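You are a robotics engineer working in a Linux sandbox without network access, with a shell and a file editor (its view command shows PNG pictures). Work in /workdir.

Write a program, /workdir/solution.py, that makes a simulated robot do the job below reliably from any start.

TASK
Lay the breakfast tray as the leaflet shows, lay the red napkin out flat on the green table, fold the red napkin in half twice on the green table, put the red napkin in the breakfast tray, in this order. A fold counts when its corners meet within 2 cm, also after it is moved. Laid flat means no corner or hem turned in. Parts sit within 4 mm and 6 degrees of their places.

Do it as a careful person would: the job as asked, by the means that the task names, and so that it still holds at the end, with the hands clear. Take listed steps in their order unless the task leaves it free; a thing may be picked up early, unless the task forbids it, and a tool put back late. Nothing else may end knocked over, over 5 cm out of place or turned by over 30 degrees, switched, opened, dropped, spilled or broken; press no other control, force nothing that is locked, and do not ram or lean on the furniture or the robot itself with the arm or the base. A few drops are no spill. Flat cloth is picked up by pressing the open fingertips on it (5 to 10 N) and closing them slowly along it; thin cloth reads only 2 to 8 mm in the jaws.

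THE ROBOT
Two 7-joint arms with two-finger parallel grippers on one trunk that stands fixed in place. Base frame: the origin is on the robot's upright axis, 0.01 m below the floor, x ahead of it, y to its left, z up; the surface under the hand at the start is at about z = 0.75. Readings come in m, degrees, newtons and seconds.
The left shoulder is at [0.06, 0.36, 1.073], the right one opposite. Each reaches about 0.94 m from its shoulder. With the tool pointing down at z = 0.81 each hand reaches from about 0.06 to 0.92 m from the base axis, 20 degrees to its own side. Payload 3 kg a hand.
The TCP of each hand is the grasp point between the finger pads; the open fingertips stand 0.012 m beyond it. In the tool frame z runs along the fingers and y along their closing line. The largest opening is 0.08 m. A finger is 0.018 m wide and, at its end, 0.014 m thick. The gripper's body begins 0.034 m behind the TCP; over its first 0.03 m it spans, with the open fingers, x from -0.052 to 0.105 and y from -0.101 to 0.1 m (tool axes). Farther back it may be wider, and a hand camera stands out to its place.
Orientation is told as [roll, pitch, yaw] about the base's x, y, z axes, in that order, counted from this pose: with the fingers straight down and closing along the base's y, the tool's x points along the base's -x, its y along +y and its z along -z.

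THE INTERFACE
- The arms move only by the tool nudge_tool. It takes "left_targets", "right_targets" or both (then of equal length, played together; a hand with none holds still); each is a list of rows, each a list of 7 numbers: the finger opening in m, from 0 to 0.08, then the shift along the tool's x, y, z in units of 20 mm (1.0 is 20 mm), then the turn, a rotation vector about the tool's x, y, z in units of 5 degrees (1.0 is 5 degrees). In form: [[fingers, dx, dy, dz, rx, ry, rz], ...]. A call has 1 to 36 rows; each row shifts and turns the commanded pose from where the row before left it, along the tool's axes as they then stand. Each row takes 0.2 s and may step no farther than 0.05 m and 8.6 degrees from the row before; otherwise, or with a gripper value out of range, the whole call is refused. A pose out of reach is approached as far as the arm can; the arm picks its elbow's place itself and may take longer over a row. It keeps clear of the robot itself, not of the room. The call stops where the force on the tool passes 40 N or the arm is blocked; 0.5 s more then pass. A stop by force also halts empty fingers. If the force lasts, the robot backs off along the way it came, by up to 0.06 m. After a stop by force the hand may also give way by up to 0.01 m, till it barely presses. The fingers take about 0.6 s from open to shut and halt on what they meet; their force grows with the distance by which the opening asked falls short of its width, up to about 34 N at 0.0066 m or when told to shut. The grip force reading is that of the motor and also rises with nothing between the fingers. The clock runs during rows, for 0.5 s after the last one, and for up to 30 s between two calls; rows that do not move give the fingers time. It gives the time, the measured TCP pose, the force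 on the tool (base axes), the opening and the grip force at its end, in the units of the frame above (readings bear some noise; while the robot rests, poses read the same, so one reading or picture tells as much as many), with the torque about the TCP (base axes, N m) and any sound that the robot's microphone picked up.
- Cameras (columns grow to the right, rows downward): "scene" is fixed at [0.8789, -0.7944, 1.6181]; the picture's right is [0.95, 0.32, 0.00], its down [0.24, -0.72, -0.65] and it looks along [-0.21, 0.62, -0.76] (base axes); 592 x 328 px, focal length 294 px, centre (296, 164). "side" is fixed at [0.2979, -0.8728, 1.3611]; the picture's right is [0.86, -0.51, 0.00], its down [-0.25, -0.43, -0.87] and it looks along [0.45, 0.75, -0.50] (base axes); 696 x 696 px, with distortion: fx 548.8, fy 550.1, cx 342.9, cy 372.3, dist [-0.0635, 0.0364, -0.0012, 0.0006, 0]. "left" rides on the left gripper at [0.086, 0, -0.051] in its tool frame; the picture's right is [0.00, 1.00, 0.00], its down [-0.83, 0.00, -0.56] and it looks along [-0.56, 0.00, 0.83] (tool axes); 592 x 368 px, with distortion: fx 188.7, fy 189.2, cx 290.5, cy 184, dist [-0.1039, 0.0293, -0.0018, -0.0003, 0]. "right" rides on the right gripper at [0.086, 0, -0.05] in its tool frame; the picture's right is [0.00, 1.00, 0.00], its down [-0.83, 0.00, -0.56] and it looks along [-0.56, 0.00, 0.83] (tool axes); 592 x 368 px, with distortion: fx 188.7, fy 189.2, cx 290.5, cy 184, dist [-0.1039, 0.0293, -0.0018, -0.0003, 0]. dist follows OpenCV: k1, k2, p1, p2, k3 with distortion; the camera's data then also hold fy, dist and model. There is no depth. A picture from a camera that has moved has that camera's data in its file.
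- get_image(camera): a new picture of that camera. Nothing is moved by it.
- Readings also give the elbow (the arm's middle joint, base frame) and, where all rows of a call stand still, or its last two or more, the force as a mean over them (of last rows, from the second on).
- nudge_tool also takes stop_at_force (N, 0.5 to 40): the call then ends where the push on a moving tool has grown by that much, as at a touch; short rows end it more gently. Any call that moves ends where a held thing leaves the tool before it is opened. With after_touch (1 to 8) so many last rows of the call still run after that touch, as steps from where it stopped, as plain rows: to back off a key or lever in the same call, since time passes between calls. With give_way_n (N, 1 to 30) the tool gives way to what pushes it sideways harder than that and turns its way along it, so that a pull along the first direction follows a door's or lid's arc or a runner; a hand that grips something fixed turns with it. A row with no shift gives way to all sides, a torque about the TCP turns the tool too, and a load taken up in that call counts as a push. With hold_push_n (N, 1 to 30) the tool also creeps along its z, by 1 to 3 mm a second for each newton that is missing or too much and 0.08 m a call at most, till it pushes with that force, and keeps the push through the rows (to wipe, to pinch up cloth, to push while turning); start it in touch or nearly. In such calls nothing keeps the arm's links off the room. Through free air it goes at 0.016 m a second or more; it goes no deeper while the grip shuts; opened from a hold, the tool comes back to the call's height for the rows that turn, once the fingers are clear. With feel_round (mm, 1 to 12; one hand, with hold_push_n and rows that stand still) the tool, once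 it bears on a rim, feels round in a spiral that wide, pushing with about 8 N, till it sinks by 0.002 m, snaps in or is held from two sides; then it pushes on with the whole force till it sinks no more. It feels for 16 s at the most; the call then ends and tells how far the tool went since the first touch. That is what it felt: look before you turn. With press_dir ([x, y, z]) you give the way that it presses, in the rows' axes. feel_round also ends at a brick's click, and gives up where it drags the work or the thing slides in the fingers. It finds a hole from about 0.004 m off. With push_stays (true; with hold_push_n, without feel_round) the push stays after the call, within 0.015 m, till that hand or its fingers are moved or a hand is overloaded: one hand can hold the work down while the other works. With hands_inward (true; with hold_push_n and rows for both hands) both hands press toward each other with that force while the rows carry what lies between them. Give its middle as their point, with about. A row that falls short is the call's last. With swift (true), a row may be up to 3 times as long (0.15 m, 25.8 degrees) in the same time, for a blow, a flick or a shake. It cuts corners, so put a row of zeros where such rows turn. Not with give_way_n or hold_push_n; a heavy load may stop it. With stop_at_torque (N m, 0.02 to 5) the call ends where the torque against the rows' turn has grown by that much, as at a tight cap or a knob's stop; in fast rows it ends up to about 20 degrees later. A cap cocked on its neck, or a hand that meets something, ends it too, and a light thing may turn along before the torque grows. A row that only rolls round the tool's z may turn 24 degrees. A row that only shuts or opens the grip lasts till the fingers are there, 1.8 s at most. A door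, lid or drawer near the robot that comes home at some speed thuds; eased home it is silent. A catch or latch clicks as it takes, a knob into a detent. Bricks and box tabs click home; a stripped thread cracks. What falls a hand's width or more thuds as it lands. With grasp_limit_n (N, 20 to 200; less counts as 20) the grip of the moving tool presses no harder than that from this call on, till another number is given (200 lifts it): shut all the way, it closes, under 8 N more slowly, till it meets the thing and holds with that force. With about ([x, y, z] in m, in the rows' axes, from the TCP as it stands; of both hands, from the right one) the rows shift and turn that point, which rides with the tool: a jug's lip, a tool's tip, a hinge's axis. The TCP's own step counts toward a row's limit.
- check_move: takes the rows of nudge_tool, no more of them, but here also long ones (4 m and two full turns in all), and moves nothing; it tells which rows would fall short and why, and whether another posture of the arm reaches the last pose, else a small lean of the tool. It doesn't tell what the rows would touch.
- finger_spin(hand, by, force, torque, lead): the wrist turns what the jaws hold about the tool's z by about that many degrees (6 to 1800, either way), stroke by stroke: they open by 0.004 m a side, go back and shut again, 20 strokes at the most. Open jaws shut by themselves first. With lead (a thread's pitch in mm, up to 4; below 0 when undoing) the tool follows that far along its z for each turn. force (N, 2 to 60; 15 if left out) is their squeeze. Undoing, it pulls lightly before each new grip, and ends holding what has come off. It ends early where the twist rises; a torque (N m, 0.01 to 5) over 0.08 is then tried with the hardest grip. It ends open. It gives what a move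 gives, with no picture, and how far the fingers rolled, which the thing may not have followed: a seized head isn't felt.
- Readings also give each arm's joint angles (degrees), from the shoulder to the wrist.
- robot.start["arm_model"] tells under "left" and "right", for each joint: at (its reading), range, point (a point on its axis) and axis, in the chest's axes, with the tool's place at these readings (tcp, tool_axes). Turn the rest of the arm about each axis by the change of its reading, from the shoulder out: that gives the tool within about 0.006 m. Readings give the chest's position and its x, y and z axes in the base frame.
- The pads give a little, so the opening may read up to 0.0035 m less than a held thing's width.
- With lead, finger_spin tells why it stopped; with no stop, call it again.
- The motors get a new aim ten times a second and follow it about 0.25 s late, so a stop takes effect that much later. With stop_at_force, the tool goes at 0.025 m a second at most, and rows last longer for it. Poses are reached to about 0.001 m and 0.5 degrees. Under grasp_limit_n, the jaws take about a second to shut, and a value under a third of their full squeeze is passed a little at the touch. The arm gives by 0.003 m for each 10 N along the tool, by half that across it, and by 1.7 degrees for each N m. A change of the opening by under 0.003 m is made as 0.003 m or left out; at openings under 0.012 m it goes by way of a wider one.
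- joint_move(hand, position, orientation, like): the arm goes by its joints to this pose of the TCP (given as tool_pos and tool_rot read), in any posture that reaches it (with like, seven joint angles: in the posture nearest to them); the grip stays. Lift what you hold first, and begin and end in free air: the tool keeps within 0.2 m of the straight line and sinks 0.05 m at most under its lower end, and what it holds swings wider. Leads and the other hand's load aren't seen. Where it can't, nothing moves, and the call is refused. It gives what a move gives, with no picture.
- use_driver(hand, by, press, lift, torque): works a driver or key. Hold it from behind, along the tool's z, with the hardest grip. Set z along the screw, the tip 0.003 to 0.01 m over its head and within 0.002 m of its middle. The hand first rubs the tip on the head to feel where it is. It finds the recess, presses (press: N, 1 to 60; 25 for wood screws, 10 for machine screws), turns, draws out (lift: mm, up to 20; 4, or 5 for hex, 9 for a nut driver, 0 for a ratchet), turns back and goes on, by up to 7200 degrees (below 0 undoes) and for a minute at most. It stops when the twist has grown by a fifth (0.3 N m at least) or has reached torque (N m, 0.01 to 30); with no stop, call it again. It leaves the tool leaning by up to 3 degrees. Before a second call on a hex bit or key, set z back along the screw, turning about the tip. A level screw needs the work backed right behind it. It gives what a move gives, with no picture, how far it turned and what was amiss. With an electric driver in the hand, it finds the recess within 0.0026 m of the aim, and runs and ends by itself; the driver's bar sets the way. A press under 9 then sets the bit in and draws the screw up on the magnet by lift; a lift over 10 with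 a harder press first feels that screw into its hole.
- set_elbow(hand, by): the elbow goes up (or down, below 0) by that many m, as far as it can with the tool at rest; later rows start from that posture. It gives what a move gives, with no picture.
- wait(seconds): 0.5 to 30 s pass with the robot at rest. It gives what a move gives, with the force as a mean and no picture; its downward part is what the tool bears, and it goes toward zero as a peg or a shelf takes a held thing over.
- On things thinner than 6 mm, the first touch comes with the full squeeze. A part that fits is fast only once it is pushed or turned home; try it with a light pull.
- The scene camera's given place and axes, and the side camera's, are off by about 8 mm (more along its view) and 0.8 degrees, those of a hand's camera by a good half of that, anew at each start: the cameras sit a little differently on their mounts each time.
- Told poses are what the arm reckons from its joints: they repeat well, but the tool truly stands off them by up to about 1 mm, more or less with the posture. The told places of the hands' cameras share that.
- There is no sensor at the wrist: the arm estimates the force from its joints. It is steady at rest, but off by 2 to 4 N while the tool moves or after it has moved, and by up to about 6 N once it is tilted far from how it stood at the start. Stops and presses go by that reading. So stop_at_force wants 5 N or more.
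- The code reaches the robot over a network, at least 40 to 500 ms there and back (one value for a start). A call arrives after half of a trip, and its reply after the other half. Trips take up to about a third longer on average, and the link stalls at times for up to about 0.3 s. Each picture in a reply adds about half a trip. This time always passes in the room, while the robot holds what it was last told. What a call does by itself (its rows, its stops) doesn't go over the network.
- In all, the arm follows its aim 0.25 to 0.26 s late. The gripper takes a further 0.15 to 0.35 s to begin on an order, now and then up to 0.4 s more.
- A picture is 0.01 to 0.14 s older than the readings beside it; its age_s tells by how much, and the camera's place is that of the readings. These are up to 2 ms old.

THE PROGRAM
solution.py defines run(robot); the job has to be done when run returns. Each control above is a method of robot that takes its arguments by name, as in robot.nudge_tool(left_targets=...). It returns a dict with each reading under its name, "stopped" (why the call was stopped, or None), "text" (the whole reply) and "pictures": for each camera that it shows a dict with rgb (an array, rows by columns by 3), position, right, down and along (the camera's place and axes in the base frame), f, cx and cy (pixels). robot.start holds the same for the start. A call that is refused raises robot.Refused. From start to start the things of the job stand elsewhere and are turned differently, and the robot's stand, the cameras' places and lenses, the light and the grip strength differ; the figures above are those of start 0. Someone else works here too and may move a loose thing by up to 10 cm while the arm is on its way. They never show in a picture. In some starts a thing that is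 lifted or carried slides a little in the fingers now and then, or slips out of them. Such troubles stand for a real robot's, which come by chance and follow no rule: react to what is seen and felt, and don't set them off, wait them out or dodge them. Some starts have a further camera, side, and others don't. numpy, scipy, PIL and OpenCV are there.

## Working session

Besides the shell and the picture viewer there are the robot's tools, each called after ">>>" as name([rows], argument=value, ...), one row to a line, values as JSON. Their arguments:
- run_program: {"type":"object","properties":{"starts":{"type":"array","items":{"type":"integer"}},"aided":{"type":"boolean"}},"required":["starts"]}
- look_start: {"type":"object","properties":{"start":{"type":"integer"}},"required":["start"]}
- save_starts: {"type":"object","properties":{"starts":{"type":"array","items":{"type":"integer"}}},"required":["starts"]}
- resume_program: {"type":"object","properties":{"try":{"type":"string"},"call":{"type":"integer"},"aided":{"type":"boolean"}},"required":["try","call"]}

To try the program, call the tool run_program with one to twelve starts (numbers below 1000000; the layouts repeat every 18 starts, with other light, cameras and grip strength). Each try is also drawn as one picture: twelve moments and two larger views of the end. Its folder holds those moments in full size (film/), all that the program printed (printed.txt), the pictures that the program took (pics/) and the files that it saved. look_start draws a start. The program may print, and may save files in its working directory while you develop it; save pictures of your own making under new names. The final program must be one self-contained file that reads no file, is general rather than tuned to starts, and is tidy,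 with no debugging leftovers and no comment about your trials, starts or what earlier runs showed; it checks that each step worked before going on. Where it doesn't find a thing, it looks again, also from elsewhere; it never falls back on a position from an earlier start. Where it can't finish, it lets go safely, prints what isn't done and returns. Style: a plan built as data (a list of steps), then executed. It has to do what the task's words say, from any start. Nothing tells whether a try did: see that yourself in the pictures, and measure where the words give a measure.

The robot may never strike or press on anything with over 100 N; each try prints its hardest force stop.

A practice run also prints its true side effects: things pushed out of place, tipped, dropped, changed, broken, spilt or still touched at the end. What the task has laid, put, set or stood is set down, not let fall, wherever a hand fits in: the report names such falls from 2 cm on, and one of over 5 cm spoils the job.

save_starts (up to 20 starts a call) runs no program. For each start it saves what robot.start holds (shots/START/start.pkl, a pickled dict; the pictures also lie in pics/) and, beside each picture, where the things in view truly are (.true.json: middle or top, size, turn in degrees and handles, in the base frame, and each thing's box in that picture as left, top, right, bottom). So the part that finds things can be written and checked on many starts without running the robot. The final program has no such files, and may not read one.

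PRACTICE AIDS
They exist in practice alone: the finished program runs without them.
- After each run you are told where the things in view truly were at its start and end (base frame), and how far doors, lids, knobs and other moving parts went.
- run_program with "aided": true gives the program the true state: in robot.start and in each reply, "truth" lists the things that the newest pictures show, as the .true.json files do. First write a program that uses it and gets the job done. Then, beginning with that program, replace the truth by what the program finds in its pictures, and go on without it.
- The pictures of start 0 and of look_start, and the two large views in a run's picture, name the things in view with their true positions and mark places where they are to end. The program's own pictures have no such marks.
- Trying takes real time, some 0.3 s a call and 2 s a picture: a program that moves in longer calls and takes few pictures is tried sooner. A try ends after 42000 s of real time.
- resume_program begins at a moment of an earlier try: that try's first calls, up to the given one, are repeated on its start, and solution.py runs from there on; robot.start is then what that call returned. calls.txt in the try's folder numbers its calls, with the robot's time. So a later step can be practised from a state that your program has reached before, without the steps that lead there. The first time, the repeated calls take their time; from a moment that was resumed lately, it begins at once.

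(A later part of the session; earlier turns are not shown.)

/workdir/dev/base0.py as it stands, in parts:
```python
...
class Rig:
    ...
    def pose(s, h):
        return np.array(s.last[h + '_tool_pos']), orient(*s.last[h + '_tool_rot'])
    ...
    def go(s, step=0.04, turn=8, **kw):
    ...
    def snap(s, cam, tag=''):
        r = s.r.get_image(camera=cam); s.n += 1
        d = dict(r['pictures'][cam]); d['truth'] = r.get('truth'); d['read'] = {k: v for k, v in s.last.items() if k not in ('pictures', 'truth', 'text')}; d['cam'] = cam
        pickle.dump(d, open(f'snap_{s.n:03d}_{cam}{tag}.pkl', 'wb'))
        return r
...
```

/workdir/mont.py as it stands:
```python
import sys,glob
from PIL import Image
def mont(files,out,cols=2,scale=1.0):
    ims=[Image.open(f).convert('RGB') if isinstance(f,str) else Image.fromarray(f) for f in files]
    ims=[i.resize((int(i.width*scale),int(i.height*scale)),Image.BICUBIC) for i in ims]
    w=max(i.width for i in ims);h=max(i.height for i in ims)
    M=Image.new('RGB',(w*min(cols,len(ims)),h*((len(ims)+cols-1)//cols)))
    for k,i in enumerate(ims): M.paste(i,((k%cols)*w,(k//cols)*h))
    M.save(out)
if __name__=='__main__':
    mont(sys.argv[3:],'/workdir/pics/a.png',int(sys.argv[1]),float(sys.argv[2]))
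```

```bash
cd /workdir
cat > vis.py <<'E'
import numpy as np, cv2, pickle, glob
from scipy.spatial.transform import Rotation as Rot
from mont import mont
R0=np.diag([-1.,1,-1])
def orient(r=0,p=0,y=0): return Rot.from_euler('xyz',[r,p,y],degrees=True).as_matrix()@R0
def load(f): return pickle.load(open(f,'rb'))
def thing(tr,name,key=None):
    for t in tr:
        if t['name']==name and (key is None or key in t): return t
E
python3 - <<'E'
from vis import *
np.set_printoptions(precision=4,suppress=True,linewidth=150)
for s in (0,5):
  for f in sorted(glob.glob(f'runs/005_start{s}/snap*'))[:8:]:
    d=load(f);h=d['cam'];R=orient(*d['read'][h+'_tool_rot']);p=np.array(d['read'][h+'_tool_pos'])
    print(f[-20:],R.T@(d['position']-p),R.T@d['along'],R.T@d['right'])
ims=[]
for s in (0,1,5,6):
    for k in ('003_right_tray','004_left_survey'):
        ims.append(load(f'runs/005_start{s}/snap_{k}.pkl')['rgb'][215:368,60:530])
mont(ims,'pics/a.png',2,2)
E
```

```text
001_right_survey.pkl [ 0.0864  0.0006 -0.0504] [-0.5615 -0.0004  0.8274] [-0.0013  1.     -0.0003]
_002_left_survey.pkl [ 0.0869 -0.0007 -0.05  ] [-0.5612 -0.0002  0.8276] [-0.0007  1.     -0.0002]
p_003_right_tray.pkl [ 0.0867  0.0003 -0.0494] [-0.5652  0.0012  0.825 ] [-0.0006  1.     -0.0018]
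_004_left_survey.pkl [ 0.0871 -0.0007 -0.0499] [-0.5627  0.0002  0.8266] [-0.0003  1.     -0.0004]
p_005_right_tray.pkl [ 0.0862  0.0005 -0.049 ] [-0.5625  0.0005  0.8269] [ 0.0001  1.     -0.0005]
_006_left_survey.pkl [ 0.0867  0.0002 -0.0498] [-0.5624 -0.0032  0.8268] [-0.0007  1.      0.0033]
p_007_right_tray.pkl [ 0.086   0.0003 -0.0505] [-0.5621 -0.0021  0.8271] [-0.004   1.     -0.0002]
p_008_right_tray.pkl [ 0.0857  0.0001 -0.0505] [-0.561   0.0027  0.8278] [ 0.0001  1.     -0.0033]
001_right_survey.pkl [ 0.0869  0.0007 -0.0501] [-0.5613 -0.0001  0.8276] [0.0005 1.     0.0003]
_002_left_survey.pkl [ 0.0866 -0.0003 -0.05  ] [-0.5615 -0.0006  0.8274] [0.0006 1.     0.001 ]
p_003_right_tray.pkl [ 0.086   0.0006 -0.0501] [-0.5624 -0.0011  0.8268] [0.0001 1.     0.0014]
_004_left_survey.pkl [ 0.087  -0.001  -0.0496] [-0.5619  0.0018  0.8272] [ 0.0003  1.     -0.002 ]
p_005_right_tray.pkl [ 0.0865  0.0005 -0.0493] [-0.5631 -0.0029  0.8264] [-0.0004  1.      0.0032]
_006_left_survey.pkl [ 0.0872  0.     -0.0492] [-0.5618 -0.0027  0.8273] [-0.0001  1.      0.0032]
p_007_right_tray.pkl [ 0.0861  0.0001 -0.05  ] [-0.5629 -0.0002  0.8265] [-0.001   1.     -0.0005]
p_008_right_tray.pkl [ 0.0867  0.0003 -0.0499] [-0.5616  0.0024  0.8273] [ 0.0003  1.     -0.0026]
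```

View /workdir/pics/a.png

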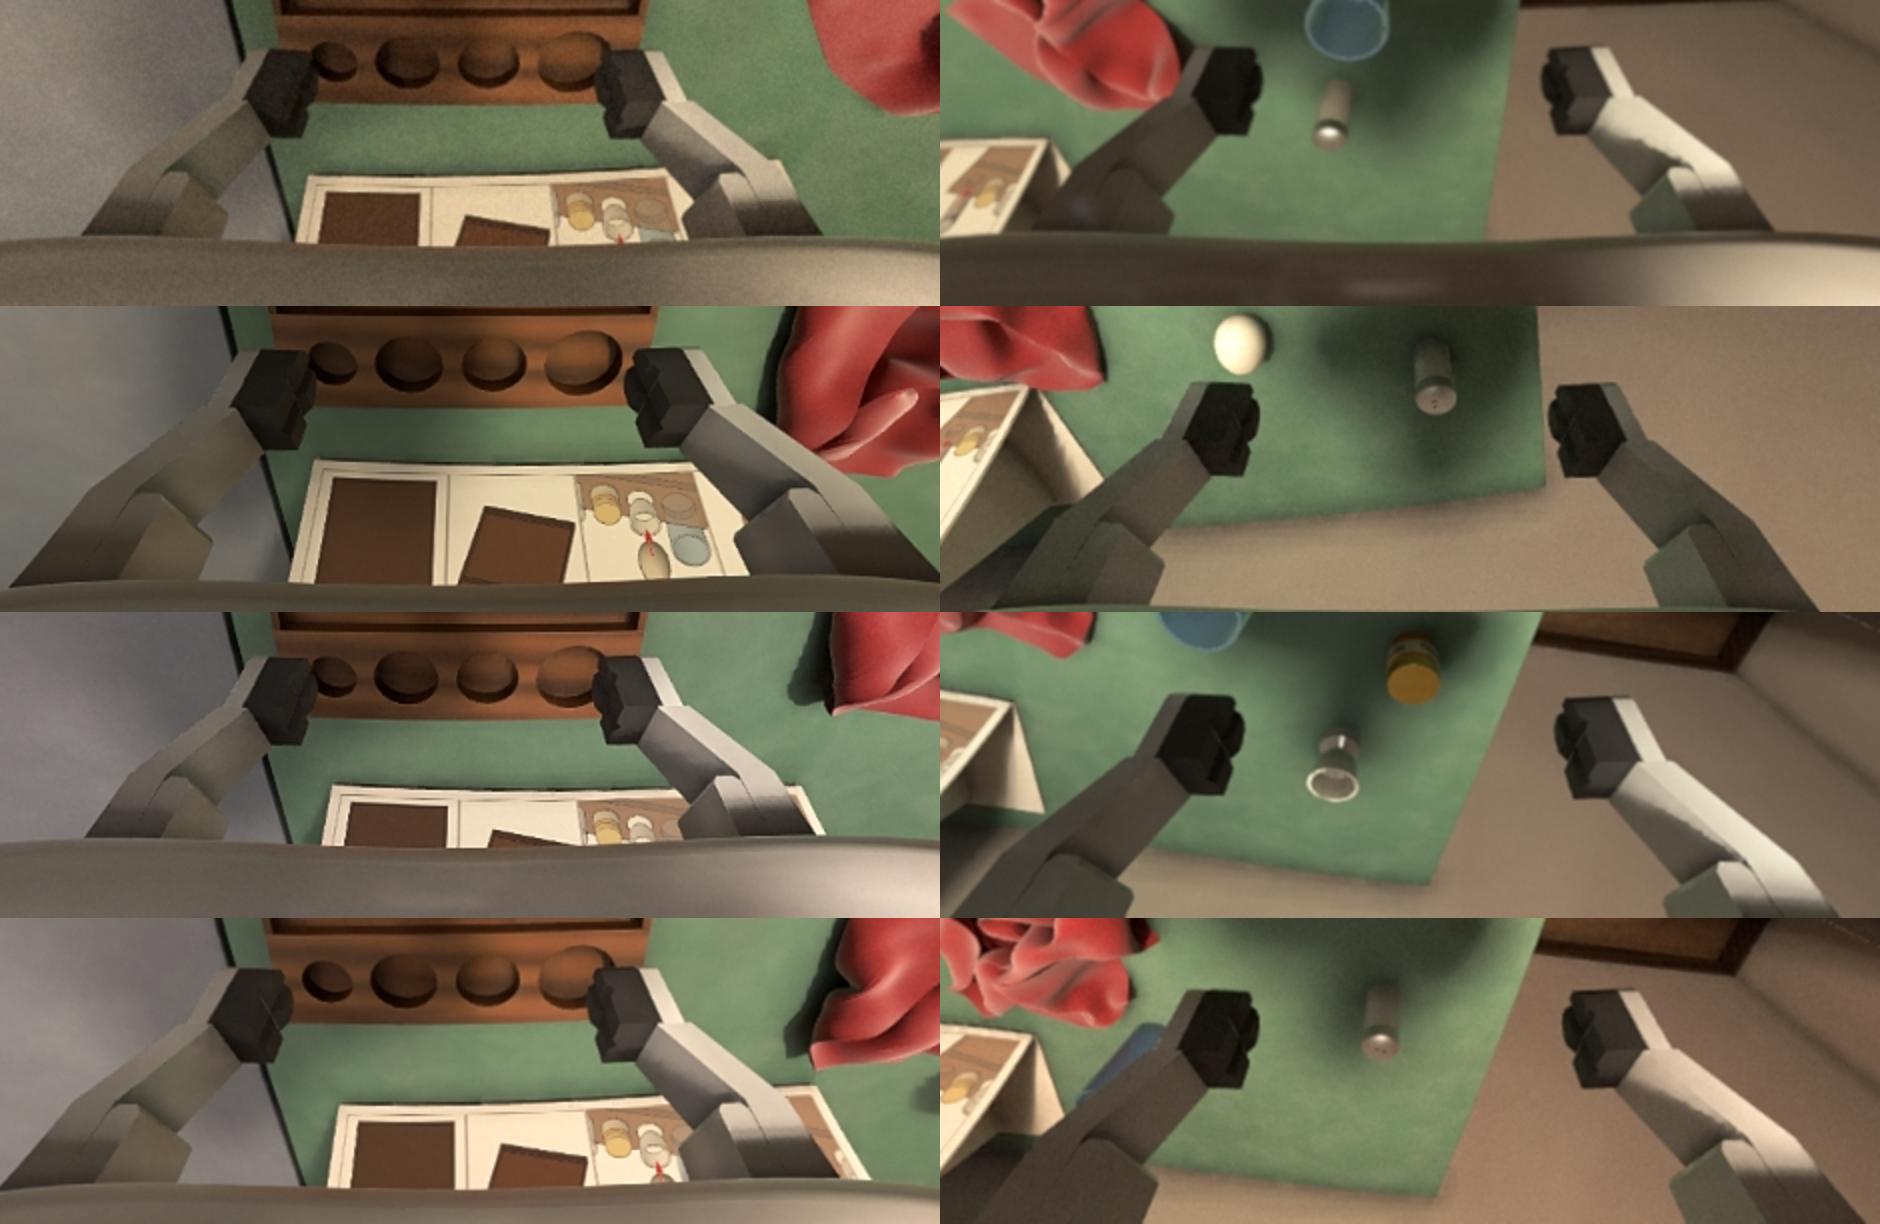

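```bash
cd /workdir && cat > ba.py <<'E'
from vis import *
from scipy.optimize import least_squares
from scipy.ndimage import map_coordinates, gaussian_filter1d
np.set_printoptions(precision=4,suppress=True,linewidth=170)
class View:
    def __init__(s,d,mount=np.zeros(6)):
        s.d=d; s.rgb=d['rgb'].astype(np.float32); s.p0=np.array(d['position'])
        s.R0=Rot.from_matrix(np.array([d['right'],d['down'],d['along']]).T).as_matrix()
        s.f=np.array([d['f'],d.get('fy',d['f'])]); s.c=np.array([d['cx'],d['cy']])-0.5; s.k=np.array(d.get('dist',np.zeros(5)))
        s.set(mount)
    def set(s,m):
        s.p=s.p0+s.R0@m[:3]; s.R=s.R0@Rot.from_rotvec(m[3:6]).as_matrix(); return s
    def proj(s,P):
        q=(P-s.p)@s.R; z=np.maximum(q[...,2],1e-3); x=q[...,0]/z;y=q[...,1]/z;r=x*x+y*y;k1,k2,p1,p2,k3=s.k
        g=1+r*(k1+r*(k2+r*k3))
        return np.stack([x*g+2*p1*x*y+p2*(r+2*x*x),y*g+p1*(r+2*y*y)+2*p2*x*y],-1)*s.f+s.c
    def sample(s,uv):
        uv=uv.astype(np.float32); sh=uv.shape[:-1]
        return np.stack([map_coordinates(s.rgb[...,c],[uv[...,1].ravel(),uv[...,0].ravel()],order=1,mode='nearest').reshape(sh) for c in range(3)],-1)
    def free(s,uv):
        u,v=uv[...,0],uv[...,1]
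        return (u>6)&(u<585)&(v>6)&((v<225)|((abs(u-290)<55)&(v<320))|((abs(u-290)>135+(v-240)*1.2)&(v<320)))
G0=np.array([[0.122,0.083,0.03],[0.122,0.02,0.022],[0.122,-0.035,0.024],[0.122,-0.09,0.018]])
def traypts(cam,G,wells=True):
    P=[];N=[];K=[]
    hx,hy=0.158,0.124
    for n,h,w in (((1,0),hx,hy),((-1,0),hx,hy),((0,1),hy,hx),((0,-1),hy,hx)):
        n=np.array(n,float);t=np.array([-n[1],n[0]]);z=0 if cam[:2]@n>h else 0.018
        for a in np.arange(-w+0.01,w-0.009,0.008): P.append([*(n*h+t*a),z]);N.append([*n,0]);K.append(0)
    if wells:
      for x,y,r in G:
        for a in np.linspace(0,2*np.pi,28,endpoint=False):
            n=np.array([np.cos(a),np.sin(a)]);P.append([*(np.array([x,y])+r*n),0.018]);N.append([*n,0]);K.append(1)
    return np.array(P),np.array(N),np.array(K)
def rz(a): return Rot.from_euler('z',a).as_matrix()
def match(v,pose,G,L,wells):
    A=rz(pose[3]);cam=A.T@(v.p-pose[:3]);P,N,K=traypts(cam,G,wells)
    W=P@A.T+pose[:3];Nw=N@A.T;T=np.cross([0,0,1],Nw)
    uv=v.proj(W);t=v.proj(W+T*1e-3)-uv;t/=np.linalg.norm(t,axis=1)[:,None]+1e-12;n=np.stack([-t[:,1],t[:,0]],1)
    n*=np.sign(np.sum(n*(v.proj(W+Nw*1e-3)-uv),1))[:,None]
    ok=v.free(uv)&(((W-v.p)@v.R)[:,2]>0.03)
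    s=np.arange(-L-3,L+3.01,0.5)
    prof=np.mean([v.sample(uv[:,None]+n[:,None]*s[None,:,None]+t[:,None]*o) for o in(-1.5,-.5,0.5,1.5)],0)
    g=gaussian_filter1d(prof,1.5,axis=1,order=1)*2
    e=np.where(K[:,None]==0,g[...,1]-0.62*g[...,0],g.mean(-1))
    e[:,:6]=0;e[:,-6:]=0
    i=np.clip(e.argmax(1),1,len(s)-2);r=np.arange(len(i));a,b,c=e[r,i-1],e[r,i],e[r,i+1]
    off=s[i]+0.5*0.5*(a-c)/np.minimum(a-2*b+c,-1e-6)
    ok&=(b>2.0)&(abs(off)<L-0.3)
    return cam,ok,uv+n*off[:,None],n,np.minimum(b/6,1)
def fit(s,G,freeG=False):
    V=[View(load(f)) for f in sorted(glob.glob(f'runs/005_start{s}/snap*right*'))]
    t=thing(V[1].d['truth'],'breakfast tray','centre');pose0=np.array([*t['centre'][:2],t['foot_top_z'][0],np.radians(t['yaw']+90)])
    x=np.r_[np.zeros(6),pose0,G.ravel()]
    for it,(L,wells) in enumerate(((14,0),(6,0),(3,0),(7,1),(4,1),(2.5,1))):
        M=[match(v.set(x[:6]),x[6:10],x[10:].reshape(4,3),L,wells) for v in V]
        def res(x):
            out=[x[:3]/0.005*.3,x[3:6]/0.008*.3,(x[10:]-G.ravel())*(10 if freeG else 1e5)]
            for v,(cam,ok,q,n,w) in zip(V,M):
                P=traypts(cam,x[10:].reshape(4,3),wells)[0]@rz(x[9]).T+x[6:9]
                out.append((np.sum((v.set(x[:6]).proj(P)-q)*n,1)*w)[ok])
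            return np.concatenate(out)
        r=least_squares(res,x,loss='cauchy',f_scale=max(L/8,0.4),x_scale=0.001);x=r.x
    print(s,'mount mm',x[:3]*1e3,'deg',np.degrees(x[3:6]),'pose err',(x[6:9]-pose0[:3])*1e3,np.degrees(x[9]-pose0[3]).round(2),'med',np.median(abs(r.fun)).round(3))
    if freeG: print((x[10:]*1e3).round(1))
    return V,x,M
if __name__=='__main__':
    out={}
    for s in (0,1,5,6,13,15):
        V,x,M=fit(s,G0,True);out[s]=x
    pickle.dump(out,open('ba.pkl','wb'))
E
time python3 ba.py
```

```text
0 mount mm [ 1.5588  0.8371 -3.2527] deg [-0.2456 -0.2026  0.0409] pose err [-0.1003  0.6673 -0.9886] -0.17 med 0.152
[121.   80.   26.4 120.9  20.   21.4 120.9 -35.9  22.5 120.9 -87.8  17.3]
1 mount mm [-3.015   5.8941  7.7641] deg [-0.1543  0.3241  0.1242] pose err [-0.6238  0.1803 -1.1907] -0.29 med 0.167
[121.1  80.   26.4 121.   20.   21.5 121.  -35.8  22.4 121.2 -87.8  17.4]
5 mount mm [ 1.9153  2.2452 -4.61  ] deg [-0.1056 -0.1256  0.3127] pose err [-0.2098  0.3796  0.8823] -0.38 med 0.104
[120.9  80.   26.5 120.8  20.   21.5 120.8 -35.9  22.5 120.8 -88.   17.5]
6 mount mm [5.7739 1.4535 3.6208] deg [-0.7677 -0.0956  0.59  ] pose err [0.8096 0.2293 0.2669] 0.36 med 0.125
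[120.8  80.1  26.5 120.7  19.9  21.5 120.7 -36.   22.6 120.8 -88.2  17.4]
13 mount mm [ 0.1055 -2.0463 -2.7321] deg [-0.0936 -0.1166 -0.5261] pose err [ 0.0949 -0.5458 -0.1649] -0.43 med 0.168
[121.   80.   26.4 120.9  20.   21.4 120.8 -35.8  22.5 121.  -87.9  17.4]
15 mount mm [ 6.8324 -0.9773 -0.7373] deg [ 0.153  -0.6033  0.4323] pose err [ 0.088   1.2523 -0.7455] 0.43 med 0.149
[121.1  79.8  26.5 121.   19.8  21.4 120.9 -36.2  22.4 120.9 -88.2  17.3]
real	0m23.597s
user	0m41.573s
sys	0m0.080s
```

```bash
cd /workdir && export OMP_NUM_THREADS=1 && cat > pad.py <<'E'
from ba import *
B=pickle.load(open('ba.pkl','rb'))
a=np.arcsin(0.5622)
NOM=dict(position=[0.0863,0,-0.0503],right=[0,1,0],down=[-np.cos(a),0,-np.sin(a)],along=[-np.sin(a),0,np.cos(a)])
def toolview(d,m): return View({**d,**NOM},m)
if __name__=='__main__':
    rows=[]
    for h in('left','right'):
      L=[]
      for s in range(20):
        d=load(f'shots/{s}/start.pkl');R=orient(*d[h+'_tool_rot']);p=d['pictures'][h]
        L.append(np.r_[R.T@(p['position']-d[h+'_tool_pos']),R.T@p['along']])
      print(h,np.mean(L,0).round(5),np.std(L,0))
    ims=[]
    for s in B:
        v=toolview(load(f'runs/005_start{s}/snap_007_right_tray.pkl'),B[s][:6])
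        # plane through (0,0,0.003) normal to nominal along
        D=np.array(NOM['down']);u,w=np.meshgrid(np.arange(-0.075,0.075,0.0002),np.arange(-0.02,0.025,0.0002))
        P=np.array([0,0,0.003])+u[...,None]*[0,1,0]+w[...,None]*D
        im=np.clip(v.sample(v.proj(P))*1.7,0,255).astype(np.uint8).copy()
        for x in(-0.009,0.009):
          for y in(-.054,-.04,.04,.054):
            for z in(0.012,-0.006):
                Q=np.array([x,y,z]);n=np.array(NOM['along']);t=((np.array([0,0,.003])-v.p)@n)/((Q-v.p)@n);Q=v.p+t*(Q-v.p)-[0,0,.003]
                cv2.circle(im,(int(round((Q[1]+.075)/.0002)),int(round((Q@D+.02)/.0002))),2,(255,0,0) if x>0 else (255,255,0),-1)
        ims.append(im)
    mont(ims,'pics/a.png',2,1.2)
E
python3 pad.py
```

```text
left [ 0.0868 -0.0004 -0.0498 -0.5624 -0.0004  0.8269] [0.0001 0.0001 0.0002 0.0008 0.0008 0.0006]
right [ 0.0863  0.0003 -0.0499 -0.5624 -0.0004  0.8269] [0.0001 0.0002 0.0001 0.0009 0.0009 0.0006]
```

View /workdir/pics/a.png

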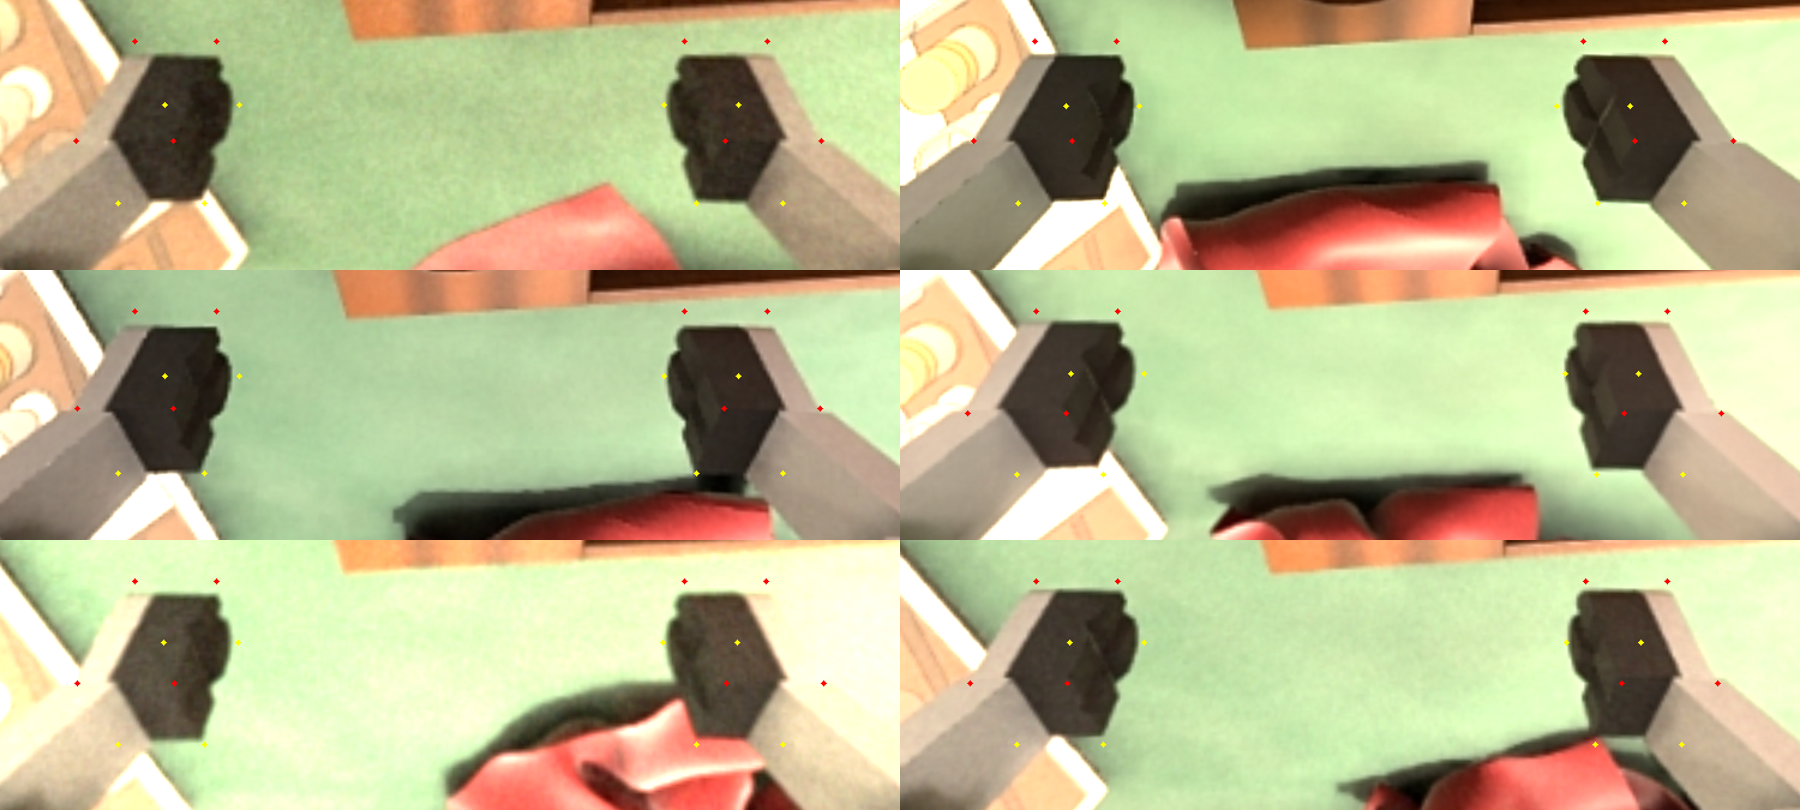

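```bash
cd /workdir
export OMP_NUM_THREADS=1 && cat > pad2.py <<'E'
from pad import *
# hand-marked outline in rectified tile 0 -> 3D, then refined over all starts
V={s:toolview(load(f'runs/005_start{s}/snap_007_right_tray.pkl'),B[s][:6]) for s in B}
for s,v in V.items():
    v.rgb=np.mean([load(f)['rgb'] for f in glob.glob(f'runs/005_start{s}/snap*right*')],0).astype(np.float32)
D=np.array(NOM['down']);v=V[0]
pts=[((684,57),0,.009),((745,56),0,.009),((786,140),0,.009),((752,201),0,-.009),((695,201),0,-.009),((684,160),1,.04),((672,122),1,.04),((668,98),1,.04)]
Q=[]
for (x,y),ax,val in pts:
    P=np.array([0,(x-450)/6000,.003])+D*(y-120)/6000;t=(val-v.p[ax])/(P-v.p)[ax];Q.append(v.p+t*(P-v.p))
Q=np.array(Q);print(Q*1e3)
segs=[(0,1),(1,2),(2,3),(3,4),(4,5),(6,7)]
for i,j in segs:
    offs=[]
    for s,v in V.items():
        for m in(1,-1):
            P=(Q[i]+np.linspace(.2,.8,5)[:,None]*(Q[j]-Q[i]))*[1,m,1];uv=v.proj(P);t=uv[-1]-uv[0];t/=np.linalg.norm(t);n=np.array([t[1],-t[0]])*m
            ss=np.arange(-4,4.01,.1);pr=v.sample(uv[:,None]+n*ss[None,:,None]).mean((0,2));g=gaussian_filter1d(pr,7.5,order=1);offs.append(ss[g.argmax()])
    print(i,j,np.round(offs,1),np.mean(offs).round(2))
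    v=V[0];c=(Q[i]+Q[j])/2;N=np.cross(Q[j]-Q[i],c-v.p);N/=np.linalg.norm(N)
    uv=v.proj(Q[[i,j]]);t=uv[1]-uv[0];t/=np.linalg.norm(t);n=np.array([t[1],-t[0]]);k=(v.proj(c+N*1e-3)-v.proj(c))@n
    print('   ',((Q[[i,j]]+N*1e-3*np.mean(offs)/k)*1e3).round(1).tolist())
ims=[]
names=['blue juice glass', 'white egg cup', 'small honey jar', 'salt shaker', 'white egg']
for s in (0,1,5,13):
    for i,n in enumerate(names):
        d=load(sorted(glob.glob(f'runs/005_start{s}/snap*part{i}.pkl'))[0]);v=View(d);u=v.proj(np.array(thing(d['truth'],n)['centre']))
        ims.append(cv2.getRectSubPix(d['rgb'],(110,110),tuple(np.round(u)+.5)))
mont(ims,'pics/a.png',5,3)
E
python3 pad2.py
```

```text
[[ 9.     38.8495  8.6525]
 [ 9.     49.0585  8.8549]
 [ 9.     48.9036 -5.9894]
 [-9.     49.2626 -5.6625]
 [-9.     39.9712 -5.6625]
 [-7.9959 40.      0.6599]
 [-7.7003 40.      7.576 ]
 [-5.8673 40.     11.232 ]]
0 1 [ 0.5  0.4  0.5  0.5  0.2 -0.1  1.5  1.8  1.3  0.8  2.2  2.1] 0.98
    [[9.3, 38.8, 9.0], [9.3, 49.1, 9.2]]
1 2 [ 0.1  1.   0.7  0.6  0.   1.6 -0.4  2.4  0.1  1.4  0.3  1.3] 0.76
    [[9.2, 49.4, 8.9], [9.2, 49.2, -6.0]]
2 3 [-1.5 -0.5 -0.7 -1.1 -1.2  0.3 -2.8 -0.5 -2.  -0.7 -2.8 -1.9] -1.28
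    [[9.0, 48.5, -5.6], [-9.0, 48.9, -5.3]]
3 4 [ 0.1 -0.1  0.2 -0.1  0.6  0.5 -0.9 -1.2 -0.7 -0.6 -1.6 -1.7] -0.46
    [[-8.9, 49.3, -5.5], [-8.9, 40.0, -5.5]]
4 5 [ 0.4 -0.5  0.1  0.1  0.7 -0.9  1.2 -1.7  0.4 -0.9  0.4 -0.6] -0.11
    [[-9.0, 40.0, -5.7], [-8.0, 40.1, 0.7]]
6 7 [ 0.9 -0.1  0.8  0.5  1.  -0.5  1.7 -0.8  0.8 -0.4  1.1  0.2] 0.43
    [[-7.8, 39.8, 7.6], [-5.9, 39.8, 11.3]]
```

View /workdir/pics/a.png

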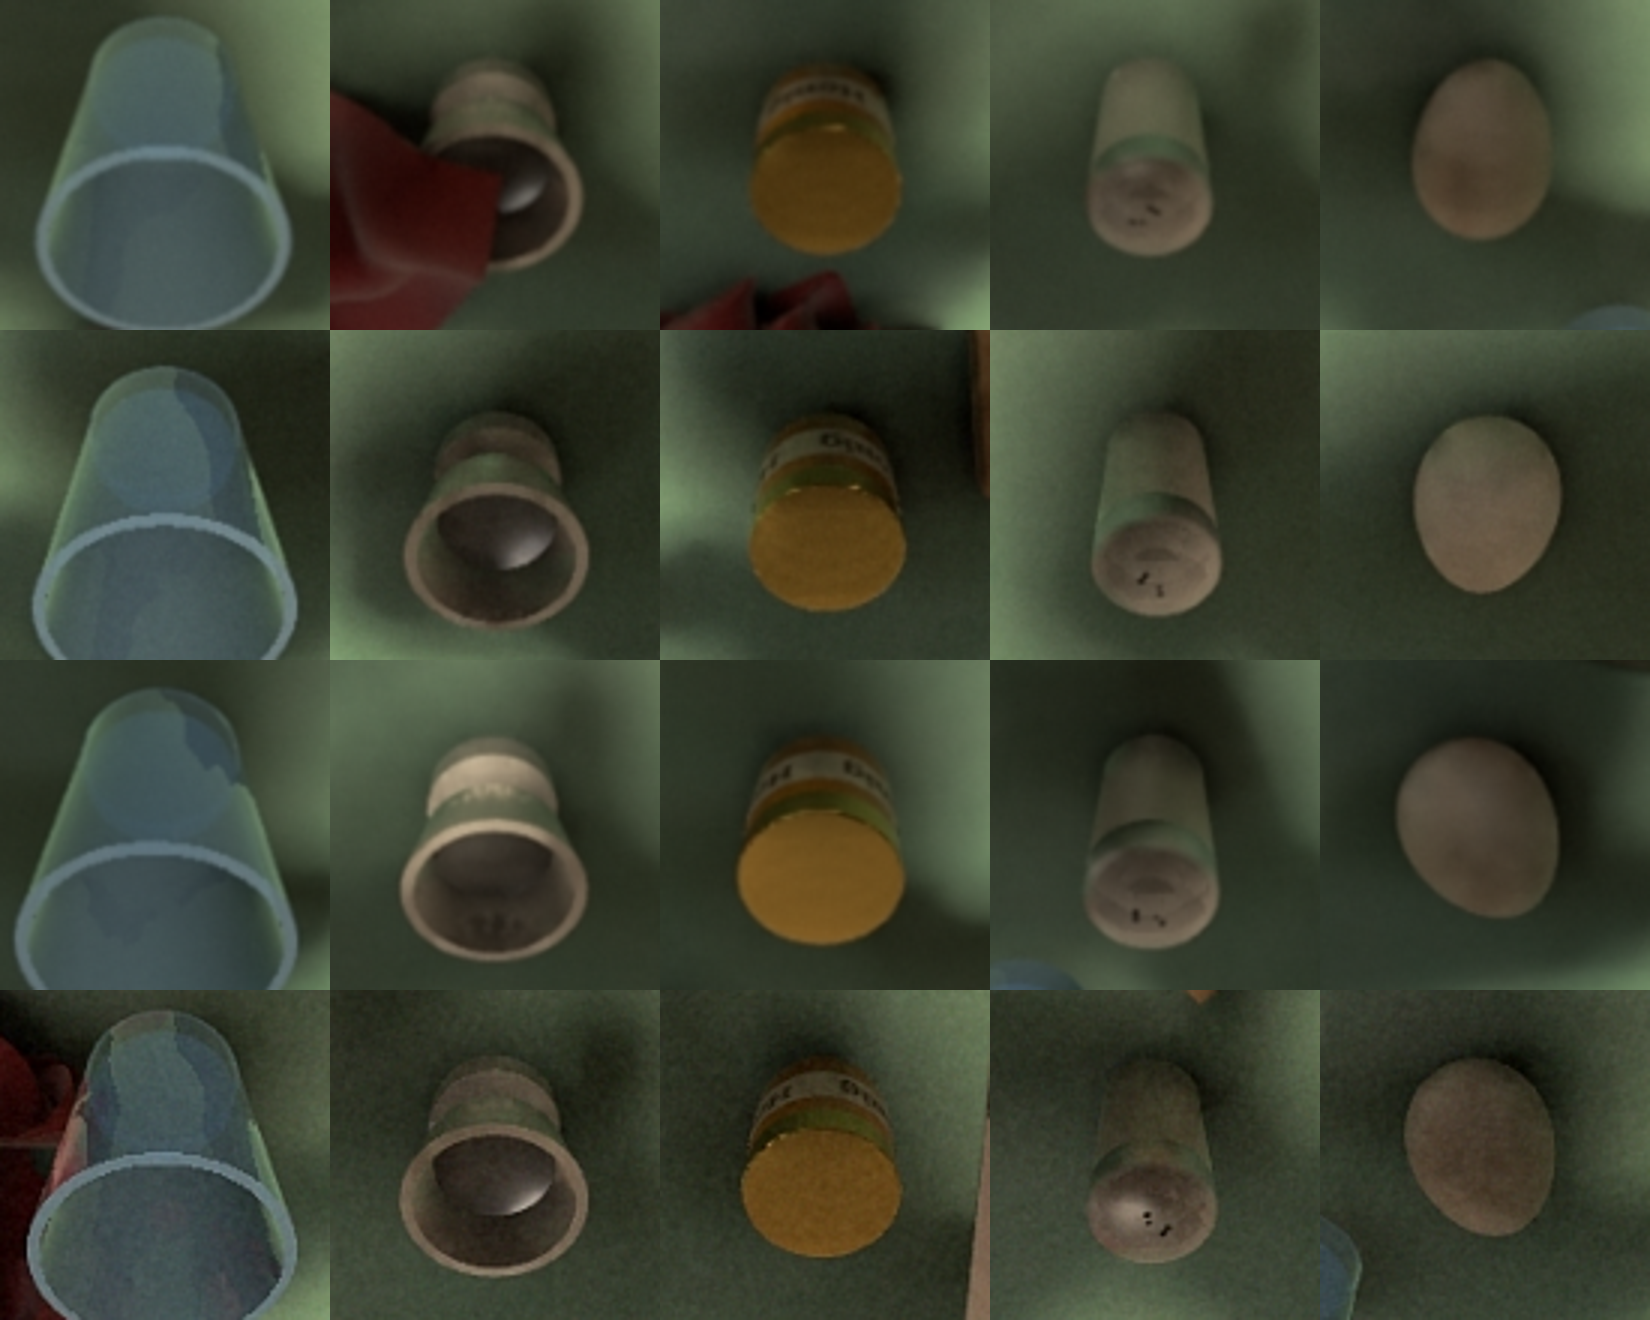

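```bash
cd /workdir
cat > dev/e4.py <<'E'
def run(robot):
    g = Rig(robot)
    z0 = thing(robot.start, 'green table')['top'][2]
    def pr(tag):
        a = g.last; b = robot.wait(seconds=0.5); c = robot.wait(seconds=1); g.last = c
        print(tag, a['right_tool_pos'], a['right_tool_rot'], b['right_tool_pos'], c['right_tool_pos'], c['right_tool_rot'])
    pr('0')
    for k in range(2):
        for i in range(3):
            g.last = robot.nudge_tool(right_targets=[[0.08, 2, 0, 1, 0, 0, 0]] * 3)
            g.last = robot.nudge_tool(right_targets=[[0.08, -0.5, 0, -0.25, 0, 0, 0]] * 12)
        pr('loop')
    for i in range(4):
        g.last = robot.nudge_tool(right_targets=[[0.08, 0, 0.02, 0, 0, 0, 0]]); pr('small')
    for i, (n, yaw) in enumerate([('blue juice glass', -90), ('white egg cup', -90), ('salt shaker', -90), ('small honey jar', 0), ('white egg', -180)]):
        p = np.array(thing(robot.start, n)['centre']); p[2] = z0 + 0.065 + 0.02 * (i == 0)
        p[:2] -= 0.045 * np.array([np.cos(np.radians(yaw)), np.sin(np.radians(yaw))])
        q, Q = g.pose('left'); q[2] = z0 + 0.2
        g.go(left=[(q, None), (p + [0, 0, 0.13], orient(0, -40, max(yaw, -120))), (p + [0, 0, 0.12], orient(0, -40, yaw)), (p, None)]); g.snap('left', '_prof%d' % i)
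E
cat dev/base0.py dev/e4.py > solution.py
```

```text
(no output)
```

>>> run_program(starts=[14], aided=true)

```text
start 14: the program ran to its end; ended at 72 s after 40 calls; force stops 0; side effects: none; picture: runs/006_start14/film.png
truly, at the start (base frame, m): blue juice glass middle [0.846, 0.376, 0.775], turned 19.0 degrees; white egg cup middle [0.713, 0.344, 0.76], turned 113.0 degrees; small honey jar middle [0.514, 0.157, 0.757], turned 167.0 degrees; salt shaker middle [0.605, 0.303, 0.766], turned -51.0 degrees; white egg middle [0.73, 0.142, 0.754], turned -180.0 degrees; red napkin middle [0.695, -0.086, 0.755], its own corners [[0.651, 0.014, 0.735], [0.606, -0.091, 0.739], [0.661, -0.127, 0.772], [0.796, -0.088, 0.735]], 29% lying open; green table top [0.777, -0.071, 0.734], turned -88.0 degrees; breakfast tray top [0.603, -0.402, 0.74], turned -88.0 degrees; egg rest middle [0.514, 0.331, 0.741], turned -88.0 degrees; breakfast tray middle [0.637, -0.401, 0.743], turned -88.0 degrees
truly, at the end (base frame, m): blue juice glass middle [0.846, 0.376, 0.775], turned 19.0 degrees; white egg cup middle [0.713, 0.344, 0.76], turned 113.0 degrees; small honey jar middle [0.514, 0.157, 0.757], turned 167.0 degrees; salt shaker middle [0.605, 0.303, 0.766], turned -51.0 degrees; white egg middle [0.73, 0.142, 0.754], turned -180.0 degrees; red napkin middle [0.695, -0.086, 0.755], its own corners [[0.651, 0.014, 0.735], [0.606, -0.091, 0.739], [0.661, -0.127, 0.772], [0.796, -0.088, 0.735]], 29% lying open; green table top [0.777, -0.071, 0.734], turned -88.0 degrees; breakfast tray top [0.603, -0.402, 0.74], turned -88.0 degrees; breakfast tray middle [0.637, -0.401, 0.743], turned -88.0 degrees; egg rest middle [0.514,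 0.331, 0.741], turned -88.0 degrees
0 [0.5016, -0.1708, 0.9834] [0.0, 0.0, 0.0] [0.5016, -0.1708, 0.9834] [0.5016, -0.1708, 0.9834] [0.0, 0.0, 0.0]
loop [0.5021, -0.1704, 0.9834] [0.0, 0.0, 0.0] [0.5018, -0.1701, 0.9832] [0.5018, -0.1701, 0.9832] [0.0, 0.0, 0.0]
loop [0.5015, -0.1705, 0.9834] [0.0, 0.1, 0.0] [0.5018, -0.1703, 0.9837] [0.5019, -0.1703, 0.9837] [0.0, 0.0, 0.0]
small [0.5019, -0.1704, 0.9837] [0.0, 0.0, 0.0] [0.5018, -0.1703, 0.9837] [0.5018, -0.1703, 0.9837] [0.0, 0.0, 0.0]
small [0.5018, -0.1703, 0.9837] [0.0, 0.0, 0.0] [0.5018, -0.1703, 0.9837] [0.5018, -0.1703, 0.9837] [0.0, 0.0, 0.0]
small [0.5018, -0.1703, 0.9837] [0.0, 0.0, 0.0] [0.5018, -0.1703, 0.9837] [0.5018, -0.1703, 0.9837] [0.0, 0.0, 0.0]
small [0.502, -0.1692, 0.9836] [0.0, 0.0, 0.0] [0.5019, -0.1693, 0.9836] [0.5019, -0.1693, 0.9836] [0.0, 0.0, 0.0]
EXTRA ['left hand out of reach, approached as far as the arm can: row 17 (row 17: the arm is stretched; short by 0.004 m and 1.0 degrees)']
EXTRA ['left hand out of reach, approached as far as the arm can: row 22 (row 22: the arm is stretched; short by 0.002 m and 7.0 degrees)']
```

```bash
cd /workdir
export OMP_NUM_THREADS=1 && python3 - <<'E'
from ba import *
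names=['blue juice glass', 'white egg cup',  'salt shaker','small honey jar', 'white egg'];ims=[]
for i,n in enumerate(names):
    d=load(sorted(glob.glob(f'runs/006_start14/snap*prof{i}.pkl'))[0]);v=View(d);c=np.array(thing(d['truth'],n)['centre'])
    a=c-v.p;a/=np.linalg.norm(a);r=np.cross(a,[0,0,1]);r/=np.linalg.norm(r);dn=np.cross(a,r)
    u,w=np.meshgrid(np.arange(-0.04,0.04,0.00025),np.arange(-0.065,0.05,0.00025))
    ims.append(np.clip(v.sample(v.proj(c+u[...,None]*r+w[...,None]*dn))*1.3,0,255).astype(np.uint8))
mont(ims,'pics/a.png',5,1)
E
```

```text
(no output)
```

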